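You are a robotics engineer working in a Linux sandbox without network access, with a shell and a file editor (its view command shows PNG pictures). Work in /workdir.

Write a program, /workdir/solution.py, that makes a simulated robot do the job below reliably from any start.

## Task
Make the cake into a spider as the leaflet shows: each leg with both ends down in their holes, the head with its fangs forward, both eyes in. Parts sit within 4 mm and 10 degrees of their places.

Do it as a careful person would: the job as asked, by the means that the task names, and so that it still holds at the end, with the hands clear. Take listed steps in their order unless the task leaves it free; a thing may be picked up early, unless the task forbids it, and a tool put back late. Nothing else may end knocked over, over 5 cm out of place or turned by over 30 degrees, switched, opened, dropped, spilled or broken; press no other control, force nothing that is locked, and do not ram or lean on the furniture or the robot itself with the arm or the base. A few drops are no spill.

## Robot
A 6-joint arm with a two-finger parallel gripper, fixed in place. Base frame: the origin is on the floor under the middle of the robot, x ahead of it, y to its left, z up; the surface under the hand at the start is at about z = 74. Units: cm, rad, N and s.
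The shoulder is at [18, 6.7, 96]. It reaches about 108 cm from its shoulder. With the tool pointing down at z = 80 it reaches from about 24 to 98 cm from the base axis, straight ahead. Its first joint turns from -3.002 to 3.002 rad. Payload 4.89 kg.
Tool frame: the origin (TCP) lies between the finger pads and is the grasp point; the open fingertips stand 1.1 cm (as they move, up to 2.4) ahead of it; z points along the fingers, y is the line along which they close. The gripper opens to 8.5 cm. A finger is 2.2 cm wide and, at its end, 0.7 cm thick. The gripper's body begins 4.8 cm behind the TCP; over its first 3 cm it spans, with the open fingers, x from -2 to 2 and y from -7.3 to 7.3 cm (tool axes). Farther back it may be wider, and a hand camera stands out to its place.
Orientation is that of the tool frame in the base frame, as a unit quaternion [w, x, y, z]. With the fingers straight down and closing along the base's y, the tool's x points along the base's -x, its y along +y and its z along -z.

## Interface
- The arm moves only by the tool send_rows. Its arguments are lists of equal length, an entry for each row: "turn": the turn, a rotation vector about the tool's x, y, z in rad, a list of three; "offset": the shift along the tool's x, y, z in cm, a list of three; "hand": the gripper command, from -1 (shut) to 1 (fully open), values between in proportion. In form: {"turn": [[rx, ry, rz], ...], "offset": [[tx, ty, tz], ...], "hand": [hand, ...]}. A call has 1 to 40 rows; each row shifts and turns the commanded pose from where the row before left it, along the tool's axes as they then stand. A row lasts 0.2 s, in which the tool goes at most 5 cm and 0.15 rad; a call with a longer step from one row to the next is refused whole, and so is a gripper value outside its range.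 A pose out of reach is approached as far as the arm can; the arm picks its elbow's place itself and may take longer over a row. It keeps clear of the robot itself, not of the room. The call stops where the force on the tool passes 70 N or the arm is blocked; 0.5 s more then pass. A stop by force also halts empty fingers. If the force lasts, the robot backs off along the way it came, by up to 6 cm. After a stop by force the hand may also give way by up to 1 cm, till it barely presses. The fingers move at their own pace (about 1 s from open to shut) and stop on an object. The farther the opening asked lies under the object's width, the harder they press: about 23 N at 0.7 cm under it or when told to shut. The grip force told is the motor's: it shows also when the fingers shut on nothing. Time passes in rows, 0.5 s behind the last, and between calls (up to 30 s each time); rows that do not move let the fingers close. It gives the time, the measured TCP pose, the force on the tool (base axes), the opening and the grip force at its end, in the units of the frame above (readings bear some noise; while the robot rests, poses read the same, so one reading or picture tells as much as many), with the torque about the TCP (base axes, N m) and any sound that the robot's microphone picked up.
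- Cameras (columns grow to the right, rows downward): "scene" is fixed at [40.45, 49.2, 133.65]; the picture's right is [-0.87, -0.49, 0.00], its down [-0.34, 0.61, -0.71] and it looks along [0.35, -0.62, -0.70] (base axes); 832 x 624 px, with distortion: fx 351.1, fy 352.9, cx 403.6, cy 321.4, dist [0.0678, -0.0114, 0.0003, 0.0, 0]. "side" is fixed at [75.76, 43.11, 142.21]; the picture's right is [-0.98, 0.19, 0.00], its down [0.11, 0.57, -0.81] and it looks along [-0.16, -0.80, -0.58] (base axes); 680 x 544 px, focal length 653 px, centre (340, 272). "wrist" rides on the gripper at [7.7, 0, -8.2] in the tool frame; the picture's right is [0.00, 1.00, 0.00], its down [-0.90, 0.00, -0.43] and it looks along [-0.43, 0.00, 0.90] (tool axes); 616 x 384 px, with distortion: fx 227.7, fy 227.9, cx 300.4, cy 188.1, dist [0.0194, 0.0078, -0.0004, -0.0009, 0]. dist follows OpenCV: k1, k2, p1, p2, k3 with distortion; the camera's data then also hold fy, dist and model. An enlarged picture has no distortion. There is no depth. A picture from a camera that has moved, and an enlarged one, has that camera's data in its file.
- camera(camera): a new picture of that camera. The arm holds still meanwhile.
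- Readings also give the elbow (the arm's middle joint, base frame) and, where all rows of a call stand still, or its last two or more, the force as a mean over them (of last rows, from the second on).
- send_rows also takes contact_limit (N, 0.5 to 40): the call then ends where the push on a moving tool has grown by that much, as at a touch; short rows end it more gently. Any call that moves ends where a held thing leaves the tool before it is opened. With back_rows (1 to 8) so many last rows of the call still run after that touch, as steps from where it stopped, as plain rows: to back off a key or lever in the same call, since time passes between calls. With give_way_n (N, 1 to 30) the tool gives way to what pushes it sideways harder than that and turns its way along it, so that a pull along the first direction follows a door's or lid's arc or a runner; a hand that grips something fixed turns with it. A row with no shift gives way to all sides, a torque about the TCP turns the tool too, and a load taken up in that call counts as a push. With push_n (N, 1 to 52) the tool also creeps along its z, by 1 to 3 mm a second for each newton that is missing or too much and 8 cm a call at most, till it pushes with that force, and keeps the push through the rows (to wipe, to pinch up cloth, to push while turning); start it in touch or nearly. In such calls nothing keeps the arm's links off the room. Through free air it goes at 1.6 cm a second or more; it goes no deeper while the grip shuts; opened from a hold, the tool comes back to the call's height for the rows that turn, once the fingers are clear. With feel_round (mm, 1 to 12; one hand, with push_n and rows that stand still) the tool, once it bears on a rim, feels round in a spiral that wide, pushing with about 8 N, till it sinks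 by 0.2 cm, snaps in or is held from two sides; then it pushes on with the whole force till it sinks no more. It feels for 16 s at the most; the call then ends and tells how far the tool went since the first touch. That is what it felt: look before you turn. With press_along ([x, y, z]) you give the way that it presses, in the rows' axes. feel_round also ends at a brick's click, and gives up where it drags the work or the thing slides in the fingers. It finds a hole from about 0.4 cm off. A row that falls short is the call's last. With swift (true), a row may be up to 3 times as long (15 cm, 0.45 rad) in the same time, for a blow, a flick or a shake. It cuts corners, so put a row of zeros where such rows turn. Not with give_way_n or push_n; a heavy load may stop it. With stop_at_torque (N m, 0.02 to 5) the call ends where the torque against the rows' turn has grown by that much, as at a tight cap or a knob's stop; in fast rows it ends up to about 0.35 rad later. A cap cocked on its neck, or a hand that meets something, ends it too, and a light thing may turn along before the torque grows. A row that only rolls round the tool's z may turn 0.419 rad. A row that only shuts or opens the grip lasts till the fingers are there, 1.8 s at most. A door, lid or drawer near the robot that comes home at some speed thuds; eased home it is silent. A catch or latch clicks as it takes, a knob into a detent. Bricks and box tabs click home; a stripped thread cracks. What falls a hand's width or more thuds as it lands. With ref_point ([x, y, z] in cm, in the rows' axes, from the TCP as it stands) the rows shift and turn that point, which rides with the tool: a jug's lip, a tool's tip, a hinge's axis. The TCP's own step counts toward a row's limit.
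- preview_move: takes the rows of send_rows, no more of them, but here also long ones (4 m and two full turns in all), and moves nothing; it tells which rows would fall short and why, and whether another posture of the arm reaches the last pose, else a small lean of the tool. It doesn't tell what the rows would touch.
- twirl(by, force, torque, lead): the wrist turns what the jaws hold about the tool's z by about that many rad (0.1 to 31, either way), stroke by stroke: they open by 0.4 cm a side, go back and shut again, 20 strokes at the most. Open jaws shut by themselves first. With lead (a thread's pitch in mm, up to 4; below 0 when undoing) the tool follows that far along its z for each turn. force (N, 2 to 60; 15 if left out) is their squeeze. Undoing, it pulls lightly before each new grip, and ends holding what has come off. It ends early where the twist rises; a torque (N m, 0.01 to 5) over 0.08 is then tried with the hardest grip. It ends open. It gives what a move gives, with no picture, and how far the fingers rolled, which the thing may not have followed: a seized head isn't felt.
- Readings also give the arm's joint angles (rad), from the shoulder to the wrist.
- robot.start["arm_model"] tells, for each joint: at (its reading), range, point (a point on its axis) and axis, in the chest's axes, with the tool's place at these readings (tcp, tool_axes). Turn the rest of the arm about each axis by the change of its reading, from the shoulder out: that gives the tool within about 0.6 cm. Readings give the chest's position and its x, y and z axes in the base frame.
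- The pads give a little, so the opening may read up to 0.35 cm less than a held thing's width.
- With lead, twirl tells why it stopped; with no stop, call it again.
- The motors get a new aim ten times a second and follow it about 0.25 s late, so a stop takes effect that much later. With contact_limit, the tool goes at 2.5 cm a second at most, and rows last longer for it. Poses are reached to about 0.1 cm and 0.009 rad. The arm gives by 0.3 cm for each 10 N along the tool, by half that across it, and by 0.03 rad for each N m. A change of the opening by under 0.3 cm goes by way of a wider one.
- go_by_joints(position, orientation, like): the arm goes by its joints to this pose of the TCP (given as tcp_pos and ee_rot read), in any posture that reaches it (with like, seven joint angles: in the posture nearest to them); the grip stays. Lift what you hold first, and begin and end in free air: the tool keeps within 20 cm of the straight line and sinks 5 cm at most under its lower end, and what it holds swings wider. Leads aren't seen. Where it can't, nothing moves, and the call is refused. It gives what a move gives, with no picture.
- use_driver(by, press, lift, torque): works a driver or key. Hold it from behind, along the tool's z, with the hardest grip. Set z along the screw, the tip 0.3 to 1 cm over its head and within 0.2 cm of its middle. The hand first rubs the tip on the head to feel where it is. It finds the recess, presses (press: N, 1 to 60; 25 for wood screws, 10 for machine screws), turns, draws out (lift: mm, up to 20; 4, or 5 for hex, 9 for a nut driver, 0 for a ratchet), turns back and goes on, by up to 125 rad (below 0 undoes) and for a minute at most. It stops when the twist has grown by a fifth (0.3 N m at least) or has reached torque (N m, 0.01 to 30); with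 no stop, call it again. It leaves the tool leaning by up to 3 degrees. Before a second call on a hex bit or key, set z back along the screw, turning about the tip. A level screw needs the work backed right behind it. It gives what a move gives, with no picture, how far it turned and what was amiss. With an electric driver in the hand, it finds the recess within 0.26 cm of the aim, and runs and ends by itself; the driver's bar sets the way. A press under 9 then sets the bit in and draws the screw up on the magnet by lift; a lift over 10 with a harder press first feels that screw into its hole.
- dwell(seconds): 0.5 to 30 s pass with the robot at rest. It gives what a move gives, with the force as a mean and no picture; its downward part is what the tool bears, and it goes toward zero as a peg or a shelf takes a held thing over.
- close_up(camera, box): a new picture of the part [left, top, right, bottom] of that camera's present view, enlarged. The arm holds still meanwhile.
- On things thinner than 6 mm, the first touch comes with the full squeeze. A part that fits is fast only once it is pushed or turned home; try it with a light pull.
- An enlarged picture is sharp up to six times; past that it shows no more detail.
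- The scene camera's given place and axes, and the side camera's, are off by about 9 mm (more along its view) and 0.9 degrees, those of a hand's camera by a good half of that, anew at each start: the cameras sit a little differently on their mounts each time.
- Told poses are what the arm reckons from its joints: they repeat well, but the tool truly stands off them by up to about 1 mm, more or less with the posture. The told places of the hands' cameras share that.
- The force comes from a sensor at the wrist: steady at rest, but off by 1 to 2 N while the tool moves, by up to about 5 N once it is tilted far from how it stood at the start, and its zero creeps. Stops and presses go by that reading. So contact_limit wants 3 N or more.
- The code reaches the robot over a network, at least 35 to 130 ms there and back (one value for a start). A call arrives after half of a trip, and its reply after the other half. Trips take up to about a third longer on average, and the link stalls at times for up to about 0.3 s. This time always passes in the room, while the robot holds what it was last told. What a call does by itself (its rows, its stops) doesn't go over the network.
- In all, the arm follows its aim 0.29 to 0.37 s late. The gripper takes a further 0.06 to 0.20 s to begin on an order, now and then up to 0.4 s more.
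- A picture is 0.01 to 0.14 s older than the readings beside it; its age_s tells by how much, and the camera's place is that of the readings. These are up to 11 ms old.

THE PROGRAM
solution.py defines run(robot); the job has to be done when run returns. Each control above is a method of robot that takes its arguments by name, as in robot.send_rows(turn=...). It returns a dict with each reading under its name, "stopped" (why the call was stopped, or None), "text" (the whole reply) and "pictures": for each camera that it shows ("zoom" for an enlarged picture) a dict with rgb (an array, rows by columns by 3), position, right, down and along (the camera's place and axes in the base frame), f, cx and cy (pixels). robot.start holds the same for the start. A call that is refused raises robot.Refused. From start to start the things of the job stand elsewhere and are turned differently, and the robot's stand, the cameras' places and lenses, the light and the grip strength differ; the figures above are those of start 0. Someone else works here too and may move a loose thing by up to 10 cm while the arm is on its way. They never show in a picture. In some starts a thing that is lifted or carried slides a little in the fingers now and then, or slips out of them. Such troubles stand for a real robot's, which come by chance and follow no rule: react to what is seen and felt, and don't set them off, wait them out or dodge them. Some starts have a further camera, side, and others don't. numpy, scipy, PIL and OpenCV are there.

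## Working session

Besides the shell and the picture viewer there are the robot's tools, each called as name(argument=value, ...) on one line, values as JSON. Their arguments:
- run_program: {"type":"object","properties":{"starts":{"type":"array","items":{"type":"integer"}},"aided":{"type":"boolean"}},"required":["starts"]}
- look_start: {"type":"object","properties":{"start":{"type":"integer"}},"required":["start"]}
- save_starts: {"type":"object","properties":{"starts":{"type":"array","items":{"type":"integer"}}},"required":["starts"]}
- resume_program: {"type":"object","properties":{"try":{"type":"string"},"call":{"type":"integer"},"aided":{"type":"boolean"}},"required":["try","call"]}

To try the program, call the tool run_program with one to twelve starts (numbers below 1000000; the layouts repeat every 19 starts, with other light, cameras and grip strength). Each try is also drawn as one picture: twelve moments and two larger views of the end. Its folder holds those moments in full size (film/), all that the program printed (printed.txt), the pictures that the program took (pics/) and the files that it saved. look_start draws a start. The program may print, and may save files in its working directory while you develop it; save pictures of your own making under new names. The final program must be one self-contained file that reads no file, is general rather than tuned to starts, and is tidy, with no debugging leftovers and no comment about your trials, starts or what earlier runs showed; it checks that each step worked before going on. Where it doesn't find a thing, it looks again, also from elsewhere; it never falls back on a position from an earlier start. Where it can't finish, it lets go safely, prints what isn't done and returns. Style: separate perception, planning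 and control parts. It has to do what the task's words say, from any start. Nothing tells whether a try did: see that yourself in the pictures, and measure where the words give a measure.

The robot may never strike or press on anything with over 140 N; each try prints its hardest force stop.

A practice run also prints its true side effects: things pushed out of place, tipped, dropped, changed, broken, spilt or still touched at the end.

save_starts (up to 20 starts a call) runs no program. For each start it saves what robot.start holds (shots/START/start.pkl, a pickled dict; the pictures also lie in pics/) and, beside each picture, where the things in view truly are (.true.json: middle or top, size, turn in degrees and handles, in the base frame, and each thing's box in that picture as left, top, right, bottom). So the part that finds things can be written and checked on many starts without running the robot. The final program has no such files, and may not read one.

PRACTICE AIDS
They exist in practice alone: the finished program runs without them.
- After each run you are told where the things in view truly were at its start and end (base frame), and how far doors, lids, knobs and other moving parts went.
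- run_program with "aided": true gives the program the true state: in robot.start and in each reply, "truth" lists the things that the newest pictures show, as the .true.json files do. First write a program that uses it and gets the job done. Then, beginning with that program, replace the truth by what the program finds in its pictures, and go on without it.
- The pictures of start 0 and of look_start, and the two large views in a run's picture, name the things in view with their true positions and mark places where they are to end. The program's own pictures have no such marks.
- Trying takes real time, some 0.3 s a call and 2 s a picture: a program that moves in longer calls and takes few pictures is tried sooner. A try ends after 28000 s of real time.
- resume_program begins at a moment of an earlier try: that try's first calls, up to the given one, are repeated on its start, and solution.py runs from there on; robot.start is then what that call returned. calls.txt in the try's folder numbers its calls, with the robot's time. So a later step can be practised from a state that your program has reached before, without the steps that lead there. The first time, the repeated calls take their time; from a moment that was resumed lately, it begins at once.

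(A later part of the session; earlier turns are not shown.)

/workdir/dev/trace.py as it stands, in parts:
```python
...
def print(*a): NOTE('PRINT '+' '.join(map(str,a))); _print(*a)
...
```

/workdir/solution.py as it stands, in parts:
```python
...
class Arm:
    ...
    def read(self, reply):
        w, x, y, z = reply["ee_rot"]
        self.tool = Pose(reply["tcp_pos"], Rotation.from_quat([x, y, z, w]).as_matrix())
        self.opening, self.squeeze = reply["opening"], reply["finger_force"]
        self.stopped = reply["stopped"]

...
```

run_program(starts=[112,113,114,115,116,117,118,119,120,121,122,125], aided=false)

```text
start 112: the program ran to its end; ended at 709 s after 331 calls; force stops 0; side effects: none; picture: runs/043_start112/film.png
truly, at the start (base frame, cm): long chocolate leg middle [88.4, -15.0, 80.2], turned 108.0 degrees; short chocolate leg middle [84.0, -17.3, 79.6], turned 108.0 degrees; long chocolate leg middle [79.2, -18.0, 80.2], turned 108.0 degrees; short chocolate leg middle [74.9, -20.2, 79.6], turned 108.0 degrees; long chocolate leg middle [49.1, -68.5, 80.2], turned 141.0 degrees; short chocolate leg middle [46.7, -72.7, 79.6], turned 141.0 degrees; long chocolate leg middle [43.0, -76.0, 80.2], turned 141.0 degrees; short chocolate leg middle [40.6, -80.2, 79.6], turned 141.0 degrees; chocolate spider head middle [31.4, -70.1, 75.7], turned 122.0 degrees; sugar eye middle [20.7, -59.2, 75.5], turned 121.0 degrees; sugar eye middle [36.3, -47.7, 75.5], turned -29.0 degrees; cake board middle [61.0, -44.0, 78.4], turned -135.0 degrees; topper stand middle [34.3, -62.1, 75.1], turned -146.0 degrees
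truly, at the end (base frame, cm): long chocolate leg middle [62.1, -34.5, 80.2], turned 77.0 degrees; short chocolate leg middle [65.4, -37.1, 79.6], turned 49.0 degrees; long chocolate leg middle [68.9, -44.2, 80.2], turned -7.0 degrees; short chocolate leg middle [67.6, -40.2, 79.6], turned 22.0 degrees; long chocolate leg middle [61.2, -51.9, 80.2], turned -83.0 degrees; short chocolate leg middle [57.2, -50.6, 79.6], turned -110.0 degrees; long chocolate leg middle [51.5, -45.1, 80.2], turned -167.0 degrees; short chocolate leg middle [54.1, -48.4, 79.6], turned -139.0 degrees; chocolate spider head middle [57.2, -40.3, 80.6], turned -135.0 degrees; sugar eye middle [58.0, -39.4, 82.8], turned -143.0 degrees; sugar eye middle [56.3, -40.9, 82.8], turned 15.0 degrees; cake board middle [61.0, -44.0, 78.4], turned -135.0 degrees; leaflet middle [78.1, -61.0, 87.3], turned -135.0 degrees; drying block middle [81.4, -16.8, 77.1], turned -162.0 degrees; topper stand middle [34.3, -62.1, 75.1], turned -146.0 degrees; drying block middle [44.2, -73.8, 77.1], turned -129.0 degrees
The spider is complete.

start 113: the program ran to its end; ended at 684 s after 328 calls; force stops 0; side effects: none; picture: runs/043_start113/film.png
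truly, at the start (base frame, cm): long chocolate leg middle [92.7, -7.3, 80.2], turned 132.0 degrees; short chocolate leg middle [89.7, -11.1, 79.6], turned 132.0 degrees; long chocolate leg middle [85.6, -13.7, 80.2], turned 132.0 degrees; short chocolate leg middle [82.6, -17.5, 79.6], turned 132.0 degrees; long chocolate leg middle [50.0, -48.7, 80.2], turned 126.0 degrees; short chocolate leg middle [46.6, -52.2, 79.6], turned 126.0 degrees; long chocolate leg middle [42.3, -54.4, 80.2], turned 126.0 degrees; short chocolate leg middle [38.9, -57.9, 79.6], turned 126.0 degrees; chocolate spider head middle [36.3, -33.7, 75.8], turned 123.0 degrees; sugar eye middle [28.0, -52.5, 75.5], turned 33.0 degrees; sugar eye middle [34.7, -63.6, 75.5], turned -170.0 degrees; cake board middle [61.0, -29.8, 78.4], turned -135.0 degrees
truly, at the end (base frame, cm): long chocolate leg middle [62.1, -20.4, 80.2], turned 77.0 degrees; short chocolate leg middle [65.4, -22.9, 79.6], turned 49.0 degrees; long chocolate leg middle [68.9, -30.0, 80.2], turned -7.0 degrees; short chocolate leg middle [67.6, -26.1, 79.6], turned 22.0 degrees; long chocolate leg middle [61.2, -37.7, 80.2], turned -83.0 degrees; short chocolate leg middle [57.3, -36.4, 79.6], turned -111.0 degrees; long chocolate leg middle [51.5, -30.9, 80.2], turned -167.0 degrees; short chocolate leg middle [54.1, -34.2, 79.6], turned -139.0 degrees; chocolate spider head middle [57.3, -26.2, 80.6], turned -135.0 degrees; sugar eye middle [56.3, -26.9, 82.8], turned 66.0 degrees; sugar eye middle [58.0, -25.2, 82.8], turned 57.0 degrees; cake board middle [61.0, -29.8, 78.4], turned -135.0 degrees; leaflet middle [77.1, -46.6, 87.3], turned -134.0 degrees; drying block middle [87.1, -11.8, 77.1], turned -138.0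 degrees; topper stand middle [34.0, -41.2, 75.1], turned -147.0 degrees; drying block middle [43.9, -52.6, 77.1], turned -144.0 degrees
The spider is complete.

start 114: the program ran to its end; ended at 676 s after 331 calls; force stops 0; side effects: none; picture: runs/043_start114/film.png
truly, at the start (base frame, cm): long chocolate leg middle [88.9, -7.5, 80.2], turned 105.0 degrees; short chocolate leg middle [84.5, -9.6, 79.6], turned 105.0 degrees; long chocolate leg middle [79.7, -10.0, 80.2], turned 105.0 degrees; short chocolate leg middle [75.3, -12.1, 79.6], turned 105.0 degrees; long chocolate leg middle [53.1, -53.2, 80.2], turned 133.0 degrees; short chocolate leg middle [50.1, -57.1, 79.6], turned 132.0 degrees; long chocolate leg middle [46.0, -59.7, 80.2], turned 133.0 degrees; short chocolate leg middle [43.0, -63.6, 79.6], turned 132.0 degrees; chocolate spider head middle [46.1, -43.6, 75.8], turned 17.0 degrees; sugar eye middle [33.3, -68.4, 75.5], turned 3.0 degrees; sugar eye middle [25.5, -51.4, 75.5], turned 155.0 degrees; topper stand middle [38.0, -48.7, 75.1], turned -149.0 degrees; drying block middle [47.5, -57.8, 77.1], turned -138.0 degrees
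truly, at the end (base frame, cm): long chocolate leg middle [65.6, -23.9, 80.2], turned 77.0 degrees; short chocolate leg middle [68.9, -26.5, 79.6], turned 49.0 degrees; long chocolate leg middle [72.4, -33.6, 80.2], turned -7.0 degrees; short chocolate leg middle [71.1, -29.7, 79.6], turned 21.0 degrees; long chocolate leg middle [64.7, -41.3, 80.2], turned -83.0 degrees; short chocolate leg middle [60.8, -40.0, 79.6], turned -112.0 degrees; long chocolate leg middle [55.1, -34.5, 80.2], turned -167.0 degrees; short chocolate leg middle [57.6, -37.8, 79.6], turned -139.0 degrees; chocolate spider head middle [60.7, -29.7, 80.6], turned -134.0 degrees; sugar eye middle [61.4, -28.8, 82.8], turned 94.0 degrees; sugar eye middle [59.8, -30.4, 82.8], turned -167.0 degrees; cake board middle [64.5, -33.4, 78.4], turned -135.0 degrees; leaflet middle [81.0, -50.8, 87.3], turned -134.0 degrees; drying block middle [81.9, -9.0, 77.1], turned -165.0 degrees; topper stand middle [38.0, -48.7, 75.1], turned -149.0 degrees; drying block middle [47.5, -57.8, 77.1], turned -138.0 degrees
The spider is complete.

start 115: the program ran to its end; ended at 691 s after 329 calls; force stops 0; side effects: none; picture: runs/043_start115/film.png
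truly, at the start (base frame, cm): long chocolate leg middle [88.4, -5.4, 80.2], turned 128.0 degrees; short chocolate leg middle [85.2, -9.0, 79.6], turned 128.0 degrees; long chocolate leg middle [80.9, -11.3, 80.2], turned 128.0 degrees; short chocolate leg middle [77.6, -14.9, 79.6], turned 128.0 degrees; long chocolate leg middle [49.8, -55.6, 80.2], turned 138.0 degrees; short chocolate leg middle [47.2, -59.7, 79.6], turned 138.0 degrees; long chocolate leg middle [43.4, -62.7, 80.2], turned 138.0 degrees; short chocolate leg middle [40.8, -66.8, 79.6], turned 138.0 degrees; chocolate spider head middle [24.7, -49.9, 75.9], turned 23.0 degrees; sugar eye middle [33.2, -40.5, 75.5], turned -90.0 degrees; sugar eye middle [37.1, -75.8, 75.5], turned -53.0 degrees; topper stand middle [33.3, -50.2, 75.1], turned -135.0 degrees; drying block middle [44.6, -60.6, 77.1], turned -132.0 degrees; cake board middle [61.0, -36.9, 78.4], turned -135.0 degrees
truly, at the end (base frame, cm): long chocolate leg middle [62.1, -27.4, 80.2], turned 77.0 degrees; short chocolate leg middle [65.4, -30.0, 79.6], turned 49.0 degrees; long chocolate leg middle [68.9, -37.1, 80.2], turned -6.0 degrees; short chocolate leg middle [67.6, -33.1, 79.6], turned 20.0 degrees; long chocolate leg middle [61.2, -44.8, 80.2], turned -83.0 degrees; short chocolate leg middle [57.2, -43.5, 79.6], turned -110.0 degrees; long chocolate leg middle [51.4, -38.1, 80.2], turned -167.0 degrees; short chocolate leg middle [54.1, -41.3, 79.6], turned -138.0 degrees; chocolate spider head middle [57.3, -33.2, 80.6], turned -135.0 degrees; sugar eye middle [56.4, -34.0, 82.8], turned -69.0 degrees; sugar eye middle [58.0, -32.3, 82.8], turned -112.0 degrees; cake board middle [61.0, -36.9, 78.4], turned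 -135.0 degrees; leaflet middle [77.2, -54.1, 87.3], turned -133.0 degrees; drying block middle [82.5, -9.5, 77.1], turned -142.0 degrees; drying block middle [44.6, -60.6, 77.1], turned -132.0 degrees; topper stand middle [33.3, -50.2, 75.1], turned -135.0 degrees
The spider is complete.

start 116: the program ran to its end; ended at 1011 s after 494 calls; force stops 0; side effects: none; picture: runs/043_start116/film.png
truly, at the start (base frame, cm): long chocolate leg middle [84.8, 6.4, 80.2], turned 147.0 degrees; short chocolate leg middle [82.9, 1.9, 79.6], turned 147.0 degrees; long chocolate leg middle [79.6, -1.6, 80.2], turned 147.0 degrees; short chocolate leg middle [77.6, -6.1, 79.6], turned 147.0 degrees; long chocolate leg middle [46.0, -39.2, 80.2], turned 139.0 degrees; short chocolate leg middle [43.4, -43.3, 79.6], turned 139.0 degrees; long chocolate leg middle [39.7, -46.4, 80.2], turned 139.0 degrees; short chocolate leg middle [37.1, -50.6, 79.6], turned 139.0 degrees; chocolate spider head middle [37.2, -63.2, 75.9], turned 49.0 degrees; sugar eye middle [49.6, -50.5, 75.5], turned 143.0 degrees; sugar eye middle [26.7, -35.0, 75.5], turned 123.0 degrees; cake board middle [61.0, -22.7, 78.4], turned -135.0 degrees; leaflet middle [80.1, -36.3, 87.3], turned -135.0 degrees; topper stand middle [33.2, -36.0, 75.1], turned -135.0 degrees; drying block middle [40.9, -44.3, 77.1], turned -131.0 degrees; drying block middle [80.5, 0.6, 77.1], turned -123.0 degrees
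truly, at the end (base frame, cm): long chocolate leg middle [62.1, -13.3, 80.2], turned 77.0 degrees; short chocolate leg middle [65.4, -15.8, 79.6], turned 49.0 degrees; long chocolate leg middle [68.9, -22.9, 80.2], turned -7.0 degrees; short chocolate leg middle [67.6, -19.0, 79.6], turned 21.0 degrees; long chocolate leg middle [61.2, -30.6, 80.2], turned -83.0 degrees; short chocolate leg middle [57.2, -29.4, 79.6], turned -111.0 degrees; long chocolate leg middle [51.5, -23.9, 80.2], turned -167.0 degrees; short chocolate leg middle [54.1, -27.1, 79.6], turned -139.0 degrees; chocolate spider head middle [57.3, -19.1, 80.6], turned -135.0 degrees; sugar eye middle [56.4, -19.7, 82.8], turned 175.0 degrees; sugar eye middle [58.1, -18.1, 82.8], turned 51.0 degrees; cake board middle [61.0, -22.7, 78.4], turned -135.0 degrees; leaflet middle [80.1, -36.3, 87.3], turned -135.0 degrees; drying block middle [80.5, 0.6, 77.1], turned -123.0 degrees; drying block middle [40.9, -44.3, 77.1], turned -131.0 degrees; topper stand middle [33.2, -36.0, 75.1], turned -135.0 degrees
head: the head is no longer where it was
head: the head cannot be set in as it is held
head: the head cannot be set in as it is held
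The spider is complete.

start 117: the program ran to its end; ended at 666 s after 330 calls; force stops 0; side effects: none; picture: runs/043_start117/film.png
truly, at the start (base frame, cm): long chocolate leg middle [96.4, -14.4, 80.2], turned 117.0 degrees; short chocolate leg middle [92.5, -17.3, 79.6], turned 117.0 degrees; long chocolate leg middle [87.9, -18.8, 80.2], turned 117.0 degrees; short chocolate leg middle [83.9, -21.7, 79.6], turned 117.0 degrees; long chocolate leg middle [48.3, -57.8, 80.2], turned 137.0 degrees; short chocolate leg middle [45.7, -61.9, 79.6], turned 137.0 degrees; long chocolate leg middle [41.8, -64.9, 80.2], turned 137.0 degrees; short chocolate leg middle [39.2, -68.9, 79.6], turned 137.0 degrees; chocolate spider head middle [24.8, -65.2, 75.9], turned -132.0 degrees; sugar eye middle [26.2, -57.8, 75.5], turned 134.0 degrees; sugar eye middle [43.2, -48.1, 75.5], turned -49.0 degrees; topper stand middle [33.3, -50.2, 75.1], turned -135.0 degrees
truly, at the end (base frame, cm): long chocolate leg middle [62.1, -27.4, 80.2], turned 77.0 degrees; short chocolate leg middle [65.4, -30.0, 79.6], turned 50.0 degrees; long chocolate leg middle [68.9, -37.1, 80.2], turned -6.0 degrees; short chocolate leg middle [67.6, -33.2, 79.6], turned 22.0 degrees; long chocolate leg middle [61.2, -44.8, 80.2], turned -83.0 degrees; short chocolate leg middle [57.3, -43.5, 79.6], turned -112.0 degrees; long chocolate leg middle [51.5, -38.0, 80.2], turned -166.0 degrees; short chocolate leg middle [54.1, -41.3, 79.6], turned -138.0 degrees; chocolate spider head middle [57.2, -33.2, 80.6], turned -136.0 degrees; sugar eye middle [57.9, -32.3, 82.8], turned 114.0 degrees; sugar eye middle [56.3, -33.9, 82.8], turned -24.0 degrees;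 cake board middle [61.0, -36.9, 78.4], turned -135.0 degrees; leaflet middle [78.6, -53.5, 87.3], turned -135.0 degrees; drying block middle [89.8, -17.3, 77.1], turned -153.0 degrees; topper stand middle [33.3, -50.2, 75.1], turned -135.0 degrees; drying block middle [43.1, -62.8, 77.1], turned -133.0 degrees
The spider is complete.

start 118: the program ran to its end; ended at 674 s after 331 calls; force stops 0; side effects: none; picture: runs/043_start118/film.png
truly, at the start (base frame, cm): long chocolate leg middle [89.3, -3.9, 80.2], turned 126.0 degrees; short chocolate leg middle [85.9, -7.4, 79.6], turned 126.0 degrees; long chocolate leg middle [81.5, -9.6, 80.2], turned 126.0 degrees; short chocolate leg middle [78.1, -13.0, 79.6], turned 126.0 degrees; long chocolate leg middle [52.9, -50.3, 80.2], turned 136.0 degrees; short chocolate leg middle [50.2, -54.3, 79.6], turned 136.0 degrees; long chocolate leg middle [46.3, -57.2, 80.2], turned 136.0 degrees; short chocolate leg middle [43.5, -61.2, 79.6], turned 136.0 degrees; chocolate spider head middle [38.1, -40.0, 75.7], turned 43.0 degrees; sugar eye middle [31.2, -64.8, 75.5], turned 5.0 degrees; sugar eye middle [34.5, -56.7, 75.5], turned 25.0 degrees; topper stand middle [32.2, -47.5, 75.1], turned -138.0 degrees; drying block middle [47.6, -55.2, 77.1], turned -134.0 degrees; cake board middle [64.5, -33.3, 78.4], turned -135.0 degrees
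truly, at the end (base frame, cm): long chocolate leg middle [65.7, -23.9, 80.2], turned 77.0 degrees; short chocolate leg middle [68.9, -26.5, 79.6], turned 49.0 degrees; long chocolate leg middle [72.4, -33.6, 80.2], turned -7.0 degrees; short chocolate leg middle [71.1, -29.6, 79.6], turned 21.0 degrees; long chocolate leg middle [64.8, -41.3, 80.2], turned -83.0 degrees; short chocolate leg middle [60.8, -40.0, 79.6], turned -111.0 degrees; long chocolate leg middle [55.1, -34.5, 80.2], turned -167.0 degrees; short chocolate leg middle [57.6, -37.8, 79.6], turned -138.0 degrees; chocolate spider head middle [60.8, -29.6, 80.6], turned -135.0 degrees; sugar eye middle [61.4, -28.8, 82.8], turned 103.0 degrees; sugar eye middle [59.8, -30.3, 82.8], turned 55.0 degrees; cake board middle [64.5, -33.4, 78.4], turned -135.0 degrees; leaflet middle [80.9, -49.9, 87.3], turned -136.0 degrees; drying block middle [83.2, -7.8, 77.1], turned -144.0 degrees; drying block middle [47.6, -55.2, 77.1], turned -134.0 degrees; topper stand middle [32.2, -47.5, 75.1], turned -138.0 degrees
The spider is complete.

start 119: the program ran to its end; ended at 890 s after 401 calls; force stops 0; side effects: none; picture: runs/043_start119/film.png
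truly, at the start (base frame, cm): long chocolate leg middle [78.2, -25.0, 80.2], turned 172.0 degrees; short chocolate leg middle [78.3, -29.9, 79.6], turned 172.0 degrees; long chocolate leg middle [76.8, -34.5, 80.2], turned 172.0 degrees; short chocolate leg middle [76.9, -39.4, 79.6], turned 172.0 degrees; long chocolate leg middle [42.9, -68.3, 80.2], turned 140.0 degrees; short chocolate leg middle [40.4, -72.5, 79.6], turned 140.0 degrees; long chocolate leg middle [36.7, -75.7, 80.2], turned 140.0 degrees; short chocolate leg middle [34.2, -79.9, 79.6], turned 140.0 degrees; chocolate spider head middle [16.9, -74.9, 75.9], turned -162.0 degrees; sugar eye middle [23.7, -87.5, 75.5], turned -117.0 degrees; sugar eye middle [35.5, -59.8, 75.5], turned -15.0 degrees; topper stand middle [26.2, -64.3, 75.1], turned -135.0 degrees; drying block middle [37.9, -73.5, 77.1], turned -130.0 degrees
truly, at the end (base frame, cm): long chocolate leg middle [55.0, -41.5, 80.2], turned 77.0 degrees; short chocolate leg middle [58.3, -44.1, 79.6], turned 48.0 degrees; long chocolate leg middle [61.9, -51.3, 80.2], turned -7.0 degrees; short chocolate leg middle [60.5, -47.3, 79.6], turned 21.0 degrees; long chocolate leg middle [54.1, -59.0, 80.2], turned -83.0 degrees; short chocolate leg middle [50.2, -57.7, 79.6], turned -112.0 degrees; long chocolate leg middle [44.4, -52.2, 80.2], turned -167.0 degrees; short chocolate leg middle [47.0, -55.4, 79.6], turned -139.0 degrees; chocolate spider head middle [50.1, -47.4, 80.6], turned -136.0 degrees; sugar eye middle [49.2, -48.0, 82.8], turned -41.0 degrees; sugar eye middle [50.9, -46.4, 82.8], turned 169.0 degrees; cake board middle [53.9, -51.1, 78.4], turned -135.0 degrees; leaflet middle [71.0, -68.1, 87.3], turned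 -135.0 degrees; drying block middle [76.7, -32.1, 77.1], turned -98.0 degrees; drying block middle [37.9, -73.5, 77.1], turned -130.0 degrees; topper stand middle [26.2, -64.3, 75.1], turned -135.0 degrees
left eye: the eye is no longer where it was
The spider is complete.

start 120: the program ran to its end; ended at 675 s after 337 calls; force stops 0; side effects: none; picture: runs/043_start120/film.png
truly, at the start (base frame, cm): long chocolate leg middle [91.3, -6.1, 80.2], turned 121.0 degrees; short chocolate leg middle [87.6, -9.3, 79.6], turned 121.0 degrees; long chocolate leg middle [83.1, -11.1, 80.2], turned 121.0 degrees; short chocolate leg middle [79.4, -14.2, 79.6], turned 121.0 degrees; long chocolate leg middle [55.4, -55.3, 80.2], turned 139.0 degrees; short chocolate leg middle [52.8, -59.4, 79.6], turned 139.0 degrees; long chocolate leg middle [49.0, -62.5, 80.2], turned 139.0 degrees; short chocolate leg middle [46.5, -66.6, 79.6], turned 139.0 degrees; chocolate spider head middle [33.8, -71.5, 75.9], turned 66.0 degrees; sugar eye middle [37.7, -43.8, 75.5], turned 68.0 degrees; sugar eye middle [47.0, -41.4, 75.5], turned 136.0 degrees; cake board middle [68.0, -36.9, 78.4], turned -135.0 degrees
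truly, at the end (base frame, cm): long chocolate leg middle [69.1, -27.4, 80.2], turned 77.0 degrees; short chocolate leg middle [72.5, -30.0, 79.6], turned 49.0 degrees; long chocolate leg middle [75.9, -37.1, 80.2], turned -6.0 degrees; short chocolate leg middle [74.7, -33.2, 79.6], turned 21.0 degrees; long chocolate leg middle [68.3, -44.8, 80.2], turned -83.0 degrees; short chocolate leg middle [64.3, -43.5, 79.6], turned -112.0 degrees; long chocolate leg middle [58.6, -38.0, 80.2], turned -167.0 degrees; short chocolate leg middle [61.2, -41.3, 79.6], turned -139.0 degrees; chocolate spider head middle [64.4, -33.2, 80.6], turned -135.0 degrees; sugar eye middle [65.1, -32.3, 82.8], turned 147.0 degrees; sugar eye middle [63.5, -33.8, 82.8], turned 153.0 degrees; cake board middle [68.0, -36.9, 78.4], turned -135.0 degrees; leaflet middle [88.2, -50.7, 87.3], turned -135.0 degrees; drying block middle [84.9, -9.4, 77.1], turned -149.0 degrees; drying block middle [50.3, -60.4, 77.1], turned -131.0 degrees; topper stand middle [40.3, -50.2, 75.1], turned -135.0 degrees
The spider is complete.

start 121: the program ran to its end; ended at 890 s after 404 calls; force stops 0; side effects: none; picture: runs/043_start121/film.png
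truly, at the start (base frame, cm): long chocolate leg middle [68.0, -8.3, 80.2], turned 159.0 degrees; short chocolate leg middle [67.0, -13.0, 79.6], turned 159.0 degrees; long chocolate leg middle [64.5, -17.2, 80.2], turned 159.0 degrees; short chocolate leg middle [63.6, -22.0, 79.6], turned 159.0 degrees; long chocolate leg middle [36.7, -65.1, 80.2], turned 118.0 degrees; short chocolate leg middle [32.8, -68.1, 79.6], turned 117.0 degrees; long chocolate leg middle [28.2, -69.6, 80.2], turned 118.0 degrees; short chocolate leg middle [24.3, -72.5, 79.6], turned 117.0 degrees; chocolate spider head middle [24.3, -47.2, 75.7], turned 83.0 degrees; sugar eye middle [14.3, -66.7, 75.5], turned 37.0 degrees; sugar eye middle [13.7, -59.8, 75.5], turned -127.0 degrees; drying block middle [65.0, -14.8, 77.1], turned -111.0 degrees; marker cap middle [78.3, 1.3, 74.5], turned 25.0 degrees; food pen middle [85.3, 8.1, 80.8], turned -45.0 degrees
truly, at the end (base frame, cm): long chocolate leg middle [51.5, -30.9, 80.2], turned 77.0 degrees; short chocolate leg middle [57.0, -36.7, 79.6], turned 20.0 degrees; long chocolate leg middle [58.3, -40.6, 80.2], turned -7.0 degrees; short chocolate leg middle [43.5, -44.9, 79.6], turned -139.0 degrees; long chocolate leg middle [50.6, -48.3, 80.2], turned -84.0 degrees; short chocolate leg middle [46.7, -47.1, 79.6], turned -111.0 degrees; long chocolate leg middle [40.9, -41.6, 80.2], turned -167.0 degrees; short chocolate leg middle [54.7, -33.5, 79.6], turned 49.0 degrees; chocolate spider head middle [46.6, -36.7, 80.6], turned -136.0 degrees; sugar eye middle [47.3, -35.8, 82.8], turned -26.0 degrees; sugar eye middle [45.7, -37.4, 82.8], turned -90.0 degrees; cake board middle [50.4, -40.4, 78.4], turned -135.0 degrees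; leaflet middle [67.5, -57.5, 87.3], turned -135.0 degrees; drying block middle [65.0, -14.8, 77.1], turned -111.0 degrees; topper stand middle [23.7, -53.8, 75.1], turned -141.0 degrees; drying block middle [30.1, -68.1, 77.1], turned -153.0 degrees
right eye: the eye is no longer where it was
The spider is complete.

start 122: the program ran to its end; ended at 671 s after 339 calls; force stops 0; side effects: none; picture: runs/043_start122/film.png
truly, at the start (base frame, cm): long chocolate leg middle [95.2, -13.5, 80.2], turned 167.0 degrees; short chocolate leg middle [94.9, -18.4, 79.6], turned 167.0 degrees; long chocolate leg middle [93.0, -22.9, 80.2], turned 167.0 degrees; short chocolate leg middle [92.7, -27.7, 79.6], turned 167.0 degrees; long chocolate leg middle [53.7, -59.8, 80.2], turned 140.0 degrees; short chocolate leg middle [51.2, -64.0, 79.6], turned 140.0 degrees; long chocolate leg middle [47.6, -67.2, 80.2], turned 140.0 degrees; short chocolate leg middle [45.1, -71.4, 79.6], turned 140.0 degrees; chocolate spider head middle [23.0, -68.9, 75.9], turned 63.0 degrees; sugar eye middle [34.7, -71.8, 75.5], turned 30.0 degrees; sugar eye middle [40.9, -43.4, 75.5], turned -15.0 degrees; cake board middle [64.5, -40.4, 78.4], turned -135.0 degrees; leaflet middle [81.6, -57.5, 87.3], turned -135.0 degrees; topper stand middle [36.8, -53.7, 75.1], turned -135.0 degrees
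truly, at the end (base frame, cm): long chocolate leg middle [65.6, -31.0, 80.2], turned 77.0 degrees; short chocolate leg middle [68.9, -33.5, 79.6], turned 49.0 degrees; long chocolate leg middle [72.4, -40.6, 80.2], turned -7.0 degrees; short chocolate leg middle [71.1, -36.7, 79.6], turned 20.0 degrees; long chocolate leg middle [64.7, -48.3, 80.2], turned -83.0 degrees; short chocolate leg middle [60.8, -47.1, 79.6], turned -112.0 degrees; long chocolate leg middle [55.1, -41.5, 80.2], turned -167.0 degrees; short chocolate leg middle [57.6, -44.8, 79.6], turned -139.0 degrees; chocolate spider head middle [60.8, -36.7, 80.6], turned -136.0 degrees; sugar eye middle [61.4, -35.8, 82.8], turned 128.0 degrees; sugar eye middle [59.8, -37.4, 82.8], turned 4.0 degrees; cake board middle [64.5, -40.4, 78.4], turned -135.0 degrees; leaflet middle [81.6, -57.5, 87.3], turned -135.0 degrees; drying block middle [93.1, -20.4, 77.1], turned -103.0 degrees; drying block middle [48.8, -65.1, 77.1], turned -130.0 degrees; topper stand middle [36.8, -53.7, 75.1], turned -135.0 degrees
The spider is complete.

start 125: the program ran to its end; ended at 1185 s after 582 calls; force stops 0; side effects: none; picture: runs/043_start125/film.png
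truly, at the start (base frame, cm): long chocolate leg middle [86.9, -8.4, 80.2], turned 111.0 degrees; short chocolate leg middle [82.7, -10.9, 79.6], turned 111.0 degrees; long chocolate leg middle [78.0, -11.8, 80.2], turned 111.0 degrees; short chocolate leg middle [73.8, -14.3, 79.6], turned 111.0 degrees; long chocolate leg middle [49.4, -57.0, 80.2], turned 141.0 degrees; short chocolate leg middle [47.0, -61.3, 79.6], turned 141.0 degrees; long chocolate leg middle [43.4, -64.5, 80.2], turned 141.0 degrees; short chocolate leg middle [40.9, -68.7, 79.6], turned 141.0 degrees; chocolate spider head middle [20.3, -60.9, 75.9], turned -107.0 degrees; sugar eye middle [38.0, -74.2, 75.5], turned -146.0 degrees; sugar eye middle [43.9, -53.1, 75.0], turned 43.0 degrees; drying block middle [80.0, -10.5, 77.1], turned -159.0 degrees
truly, at the end (base frame, cm): long chocolate leg middle [62.1, -27.5, 80.2], turned 77.0 degrees; short chocolate leg middle [65.4, -30.0, 79.6], turned 49.0 degrees; long chocolate leg middle [68.8, -37.1, 80.2], turned -7.0 degrees; short chocolate leg middle [67.6, -33.2, 79.6], turned 21.0 degrees; long chocolate leg middle [61.2, -44.8, 80.2], turned -83.0 degrees; short chocolate leg middle [57.2, -43.5, 79.6], turned -111.0 degrees; long chocolate leg middle [51.5, -38.1, 80.2], turned -167.0 degrees; short chocolate leg middle [54.1, -41.3, 79.6], turned -138.0 degrees; chocolate spider head middle [57.2, -33.3, 80.6], turned -139.0 degrees; sugar eye middle [56.3, -33.9, 82.8], turned -70.0 degrees; sugar eye middle [58.0, -32.4, 82.8], turned -153.0 degrees; cake board middle [61.0, -36.9, 78.4], turned -135.0 degrees; leaflet middle [83.5, -47.8, 87.3], turned -134.0 degrees; drying block middle [80.0, -10.5, 77.1], turned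 -159.0 degrees; topper stand middle [35.7, -47.9, 75.1], turned -108.0 degrees; drying block middle [44.5, -62.3, 77.1], turned -129.0 degrees
head: the head is no longer where it was
right eye: the eye cannot be set in as it is held
right eye: the eye cannot be set in as it is held
right eye: the eye cannot be set in as it is held
The spider is complete.
```

```bash
cd /workdir && md5sum solution.py && wc -l solution.py && python -c "import ast,sys; ast.parse(open('solution.py').read()); print('ok')" && ls runs | tail -15 && ls runs/043_start125 runs/043_start116 && grep -n -i -E "truth|open\(|imwrite|pickle|debug|start [0-9]" solution.py | head
```

```text
526e2ff9862a9c7e506fe4bcc5ecb5e1  solution.py
1817 solution.py
ok
041_start110
041_start111
042_start61
043_start112
043_start113
043_start114
043_start115
043_start116
043_start117
043_start118
043_start119
043_start120
043_start121
043_start122
043_start125
runs/043_start116:
calls.txt
film
film.png
pics
printed.txt
solution.py

runs/043_start125:
calls.txt
film
film.png
pics
printed.txt
solution.py
```

```bash
cd /workdir && for d in runs/043_*; do echo "== $d"; cat $d/printed.txt; done
```

```text
== runs/043_start112
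The spider is complete.
== runs/043_start113
The spider is complete.
== runs/043_start114
The spider is complete.
== runs/043_start115
The spider is complete.
== runs/043_start116
head: the head is no longer where it was
head: the head cannot be set in as it is held
head: the head cannot be set in as it is held
The spider is complete.
== runs/043_start117
The spider is complete.
== runs/043_start118
The spider is complete.
== runs/043_start119
left eye: the eye is no longer where it was
The spider is complete.
== runs/043_start120
The spider is complete.
== runs/043_start121
right eye: the eye is no longer where it was
The spider is complete.
== runs/043_start122
The spider is complete.
== runs/043_start125
head: the head is no longer where it was
right eye: the eye cannot be set in as it is held
right eye: the eye cannot be set in as it is held
right eye: the eye cannot be set in as it is held
The spider is complete.
```

View /workdir/runs/043_start125/film.png

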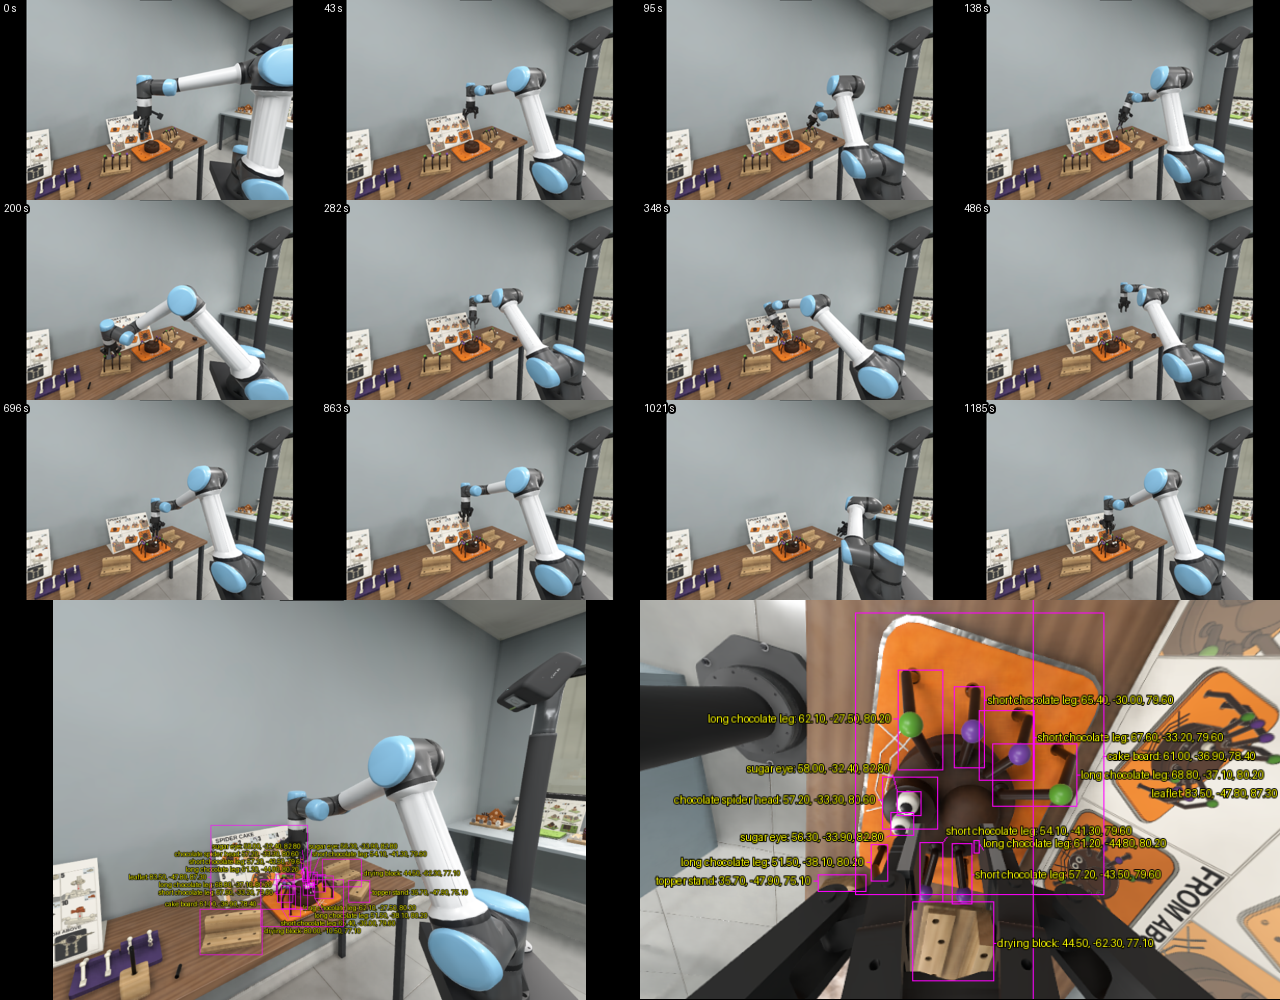

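View /workdir/runs/043_start116/film.png

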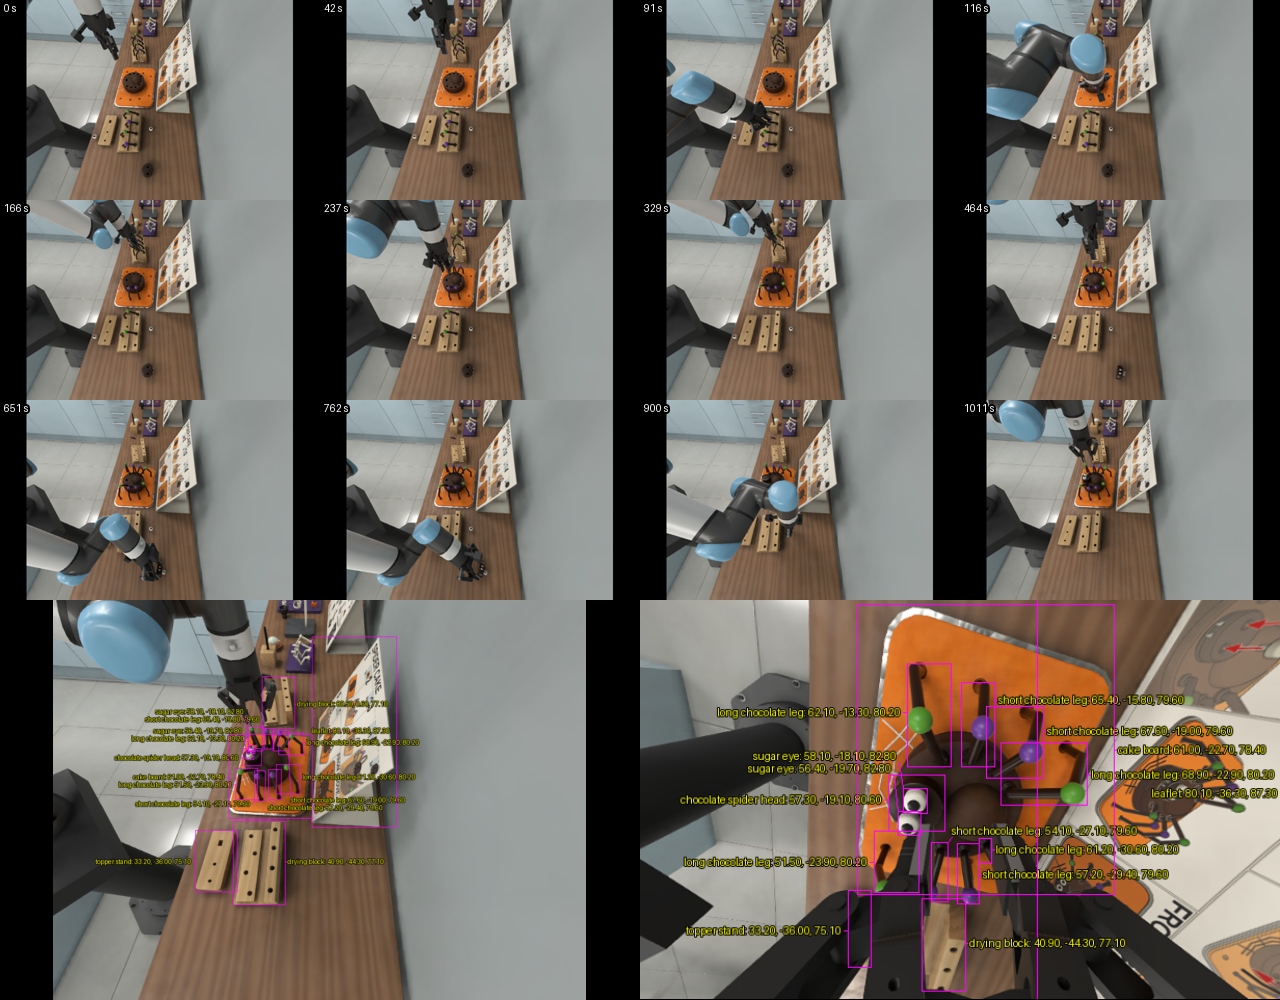

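```bash
cd /workdir && md5sum runs/043_start*/solution.py | awk '{print $1}' | sort | uniq -c; grep -n "cannot be set in as it is held" -B25 -A10 solution.py | head -120
```

```text
     12 526e2ff9862a9c7e506fe4bcc5ecb5e1
1595-        raise Trouble(f"the {self.part.shape.name} keeps slipping")
1596-
1597-    def watch_part(self, place=None, closely=False):
1598-        """Measures how the part sits in the fingers; gives the view, which shows its place too."""
1599-        part, arm = self.part, self.arm
1600-        part.pose = arm.tool @ self.hold.tool.inverse()
1601-        view = self.lookout.camera.look(*frame_round(part, place))
1602-        quality = fit_in_hand(part, view, arm.tool, self.scene.solids(), closely)
1603-        if quality < 0.75 and not arm.feels_part():
1604-            raise Trouble(f"the {part.shape.name} is not in the fingers")
1605-        if quality < 0.3 and place is not None and isinstance(part.shape, LegShape):
1606-            raise Trouble(f"it is not clear how the {part.shape.name} hangs in the fingers")
1607-        self.note_hold(arm.tool.inverse() @ part.pose)
1608-        return view
1609-
1610-    def watch_place(self, view, seat, carrier):
1611-        """Measures where the holes are, as seen from here; False if they are not where they were."""
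1612-        blockers = self.scene.solids(self.scene.carrier(seat)) + self.part.solids
1613-        heading = 0.004 if carrier.shape is BOARD else 0.03
1614-        return fit(carrier, [view], level(0.15, heading), (0.3, 0.2, 0.15, 0.1), blockers) > 0.45
1615-
1616-    def plan_landing(self, place):
1617-        """The part's pose in this place, turned as suits the hand, and how far over it to let go."""
1618-        landing = self.planner().landing(self.hold, place)
1619-        if landing is None:
1620:            raise Trouble(f"the {self.part.shape.name} cannot be set in as it is held")
1621-        return place @ landing.spin, landing.drop
1622-
1623-    def hover(self, seat):
1624-        """Brings the part high over its holes; gives the thing that they are in, as seen from there."""
1625-        for _ in range(3):
1626-            carrier = Thing(self.scene.carrier(seat).shape, self.scene.carrier(seat).pose)
1627-            place, _ = self.plan_landing(carrier.pose @ seat.pose)
1628-            self.carry(self.arm.travel, raised(self.tool_to_look(place), self.arm.load))
1629-            if self.watch_place(self.watch_part(place), seat, carrier):
1630-                return carrier
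```

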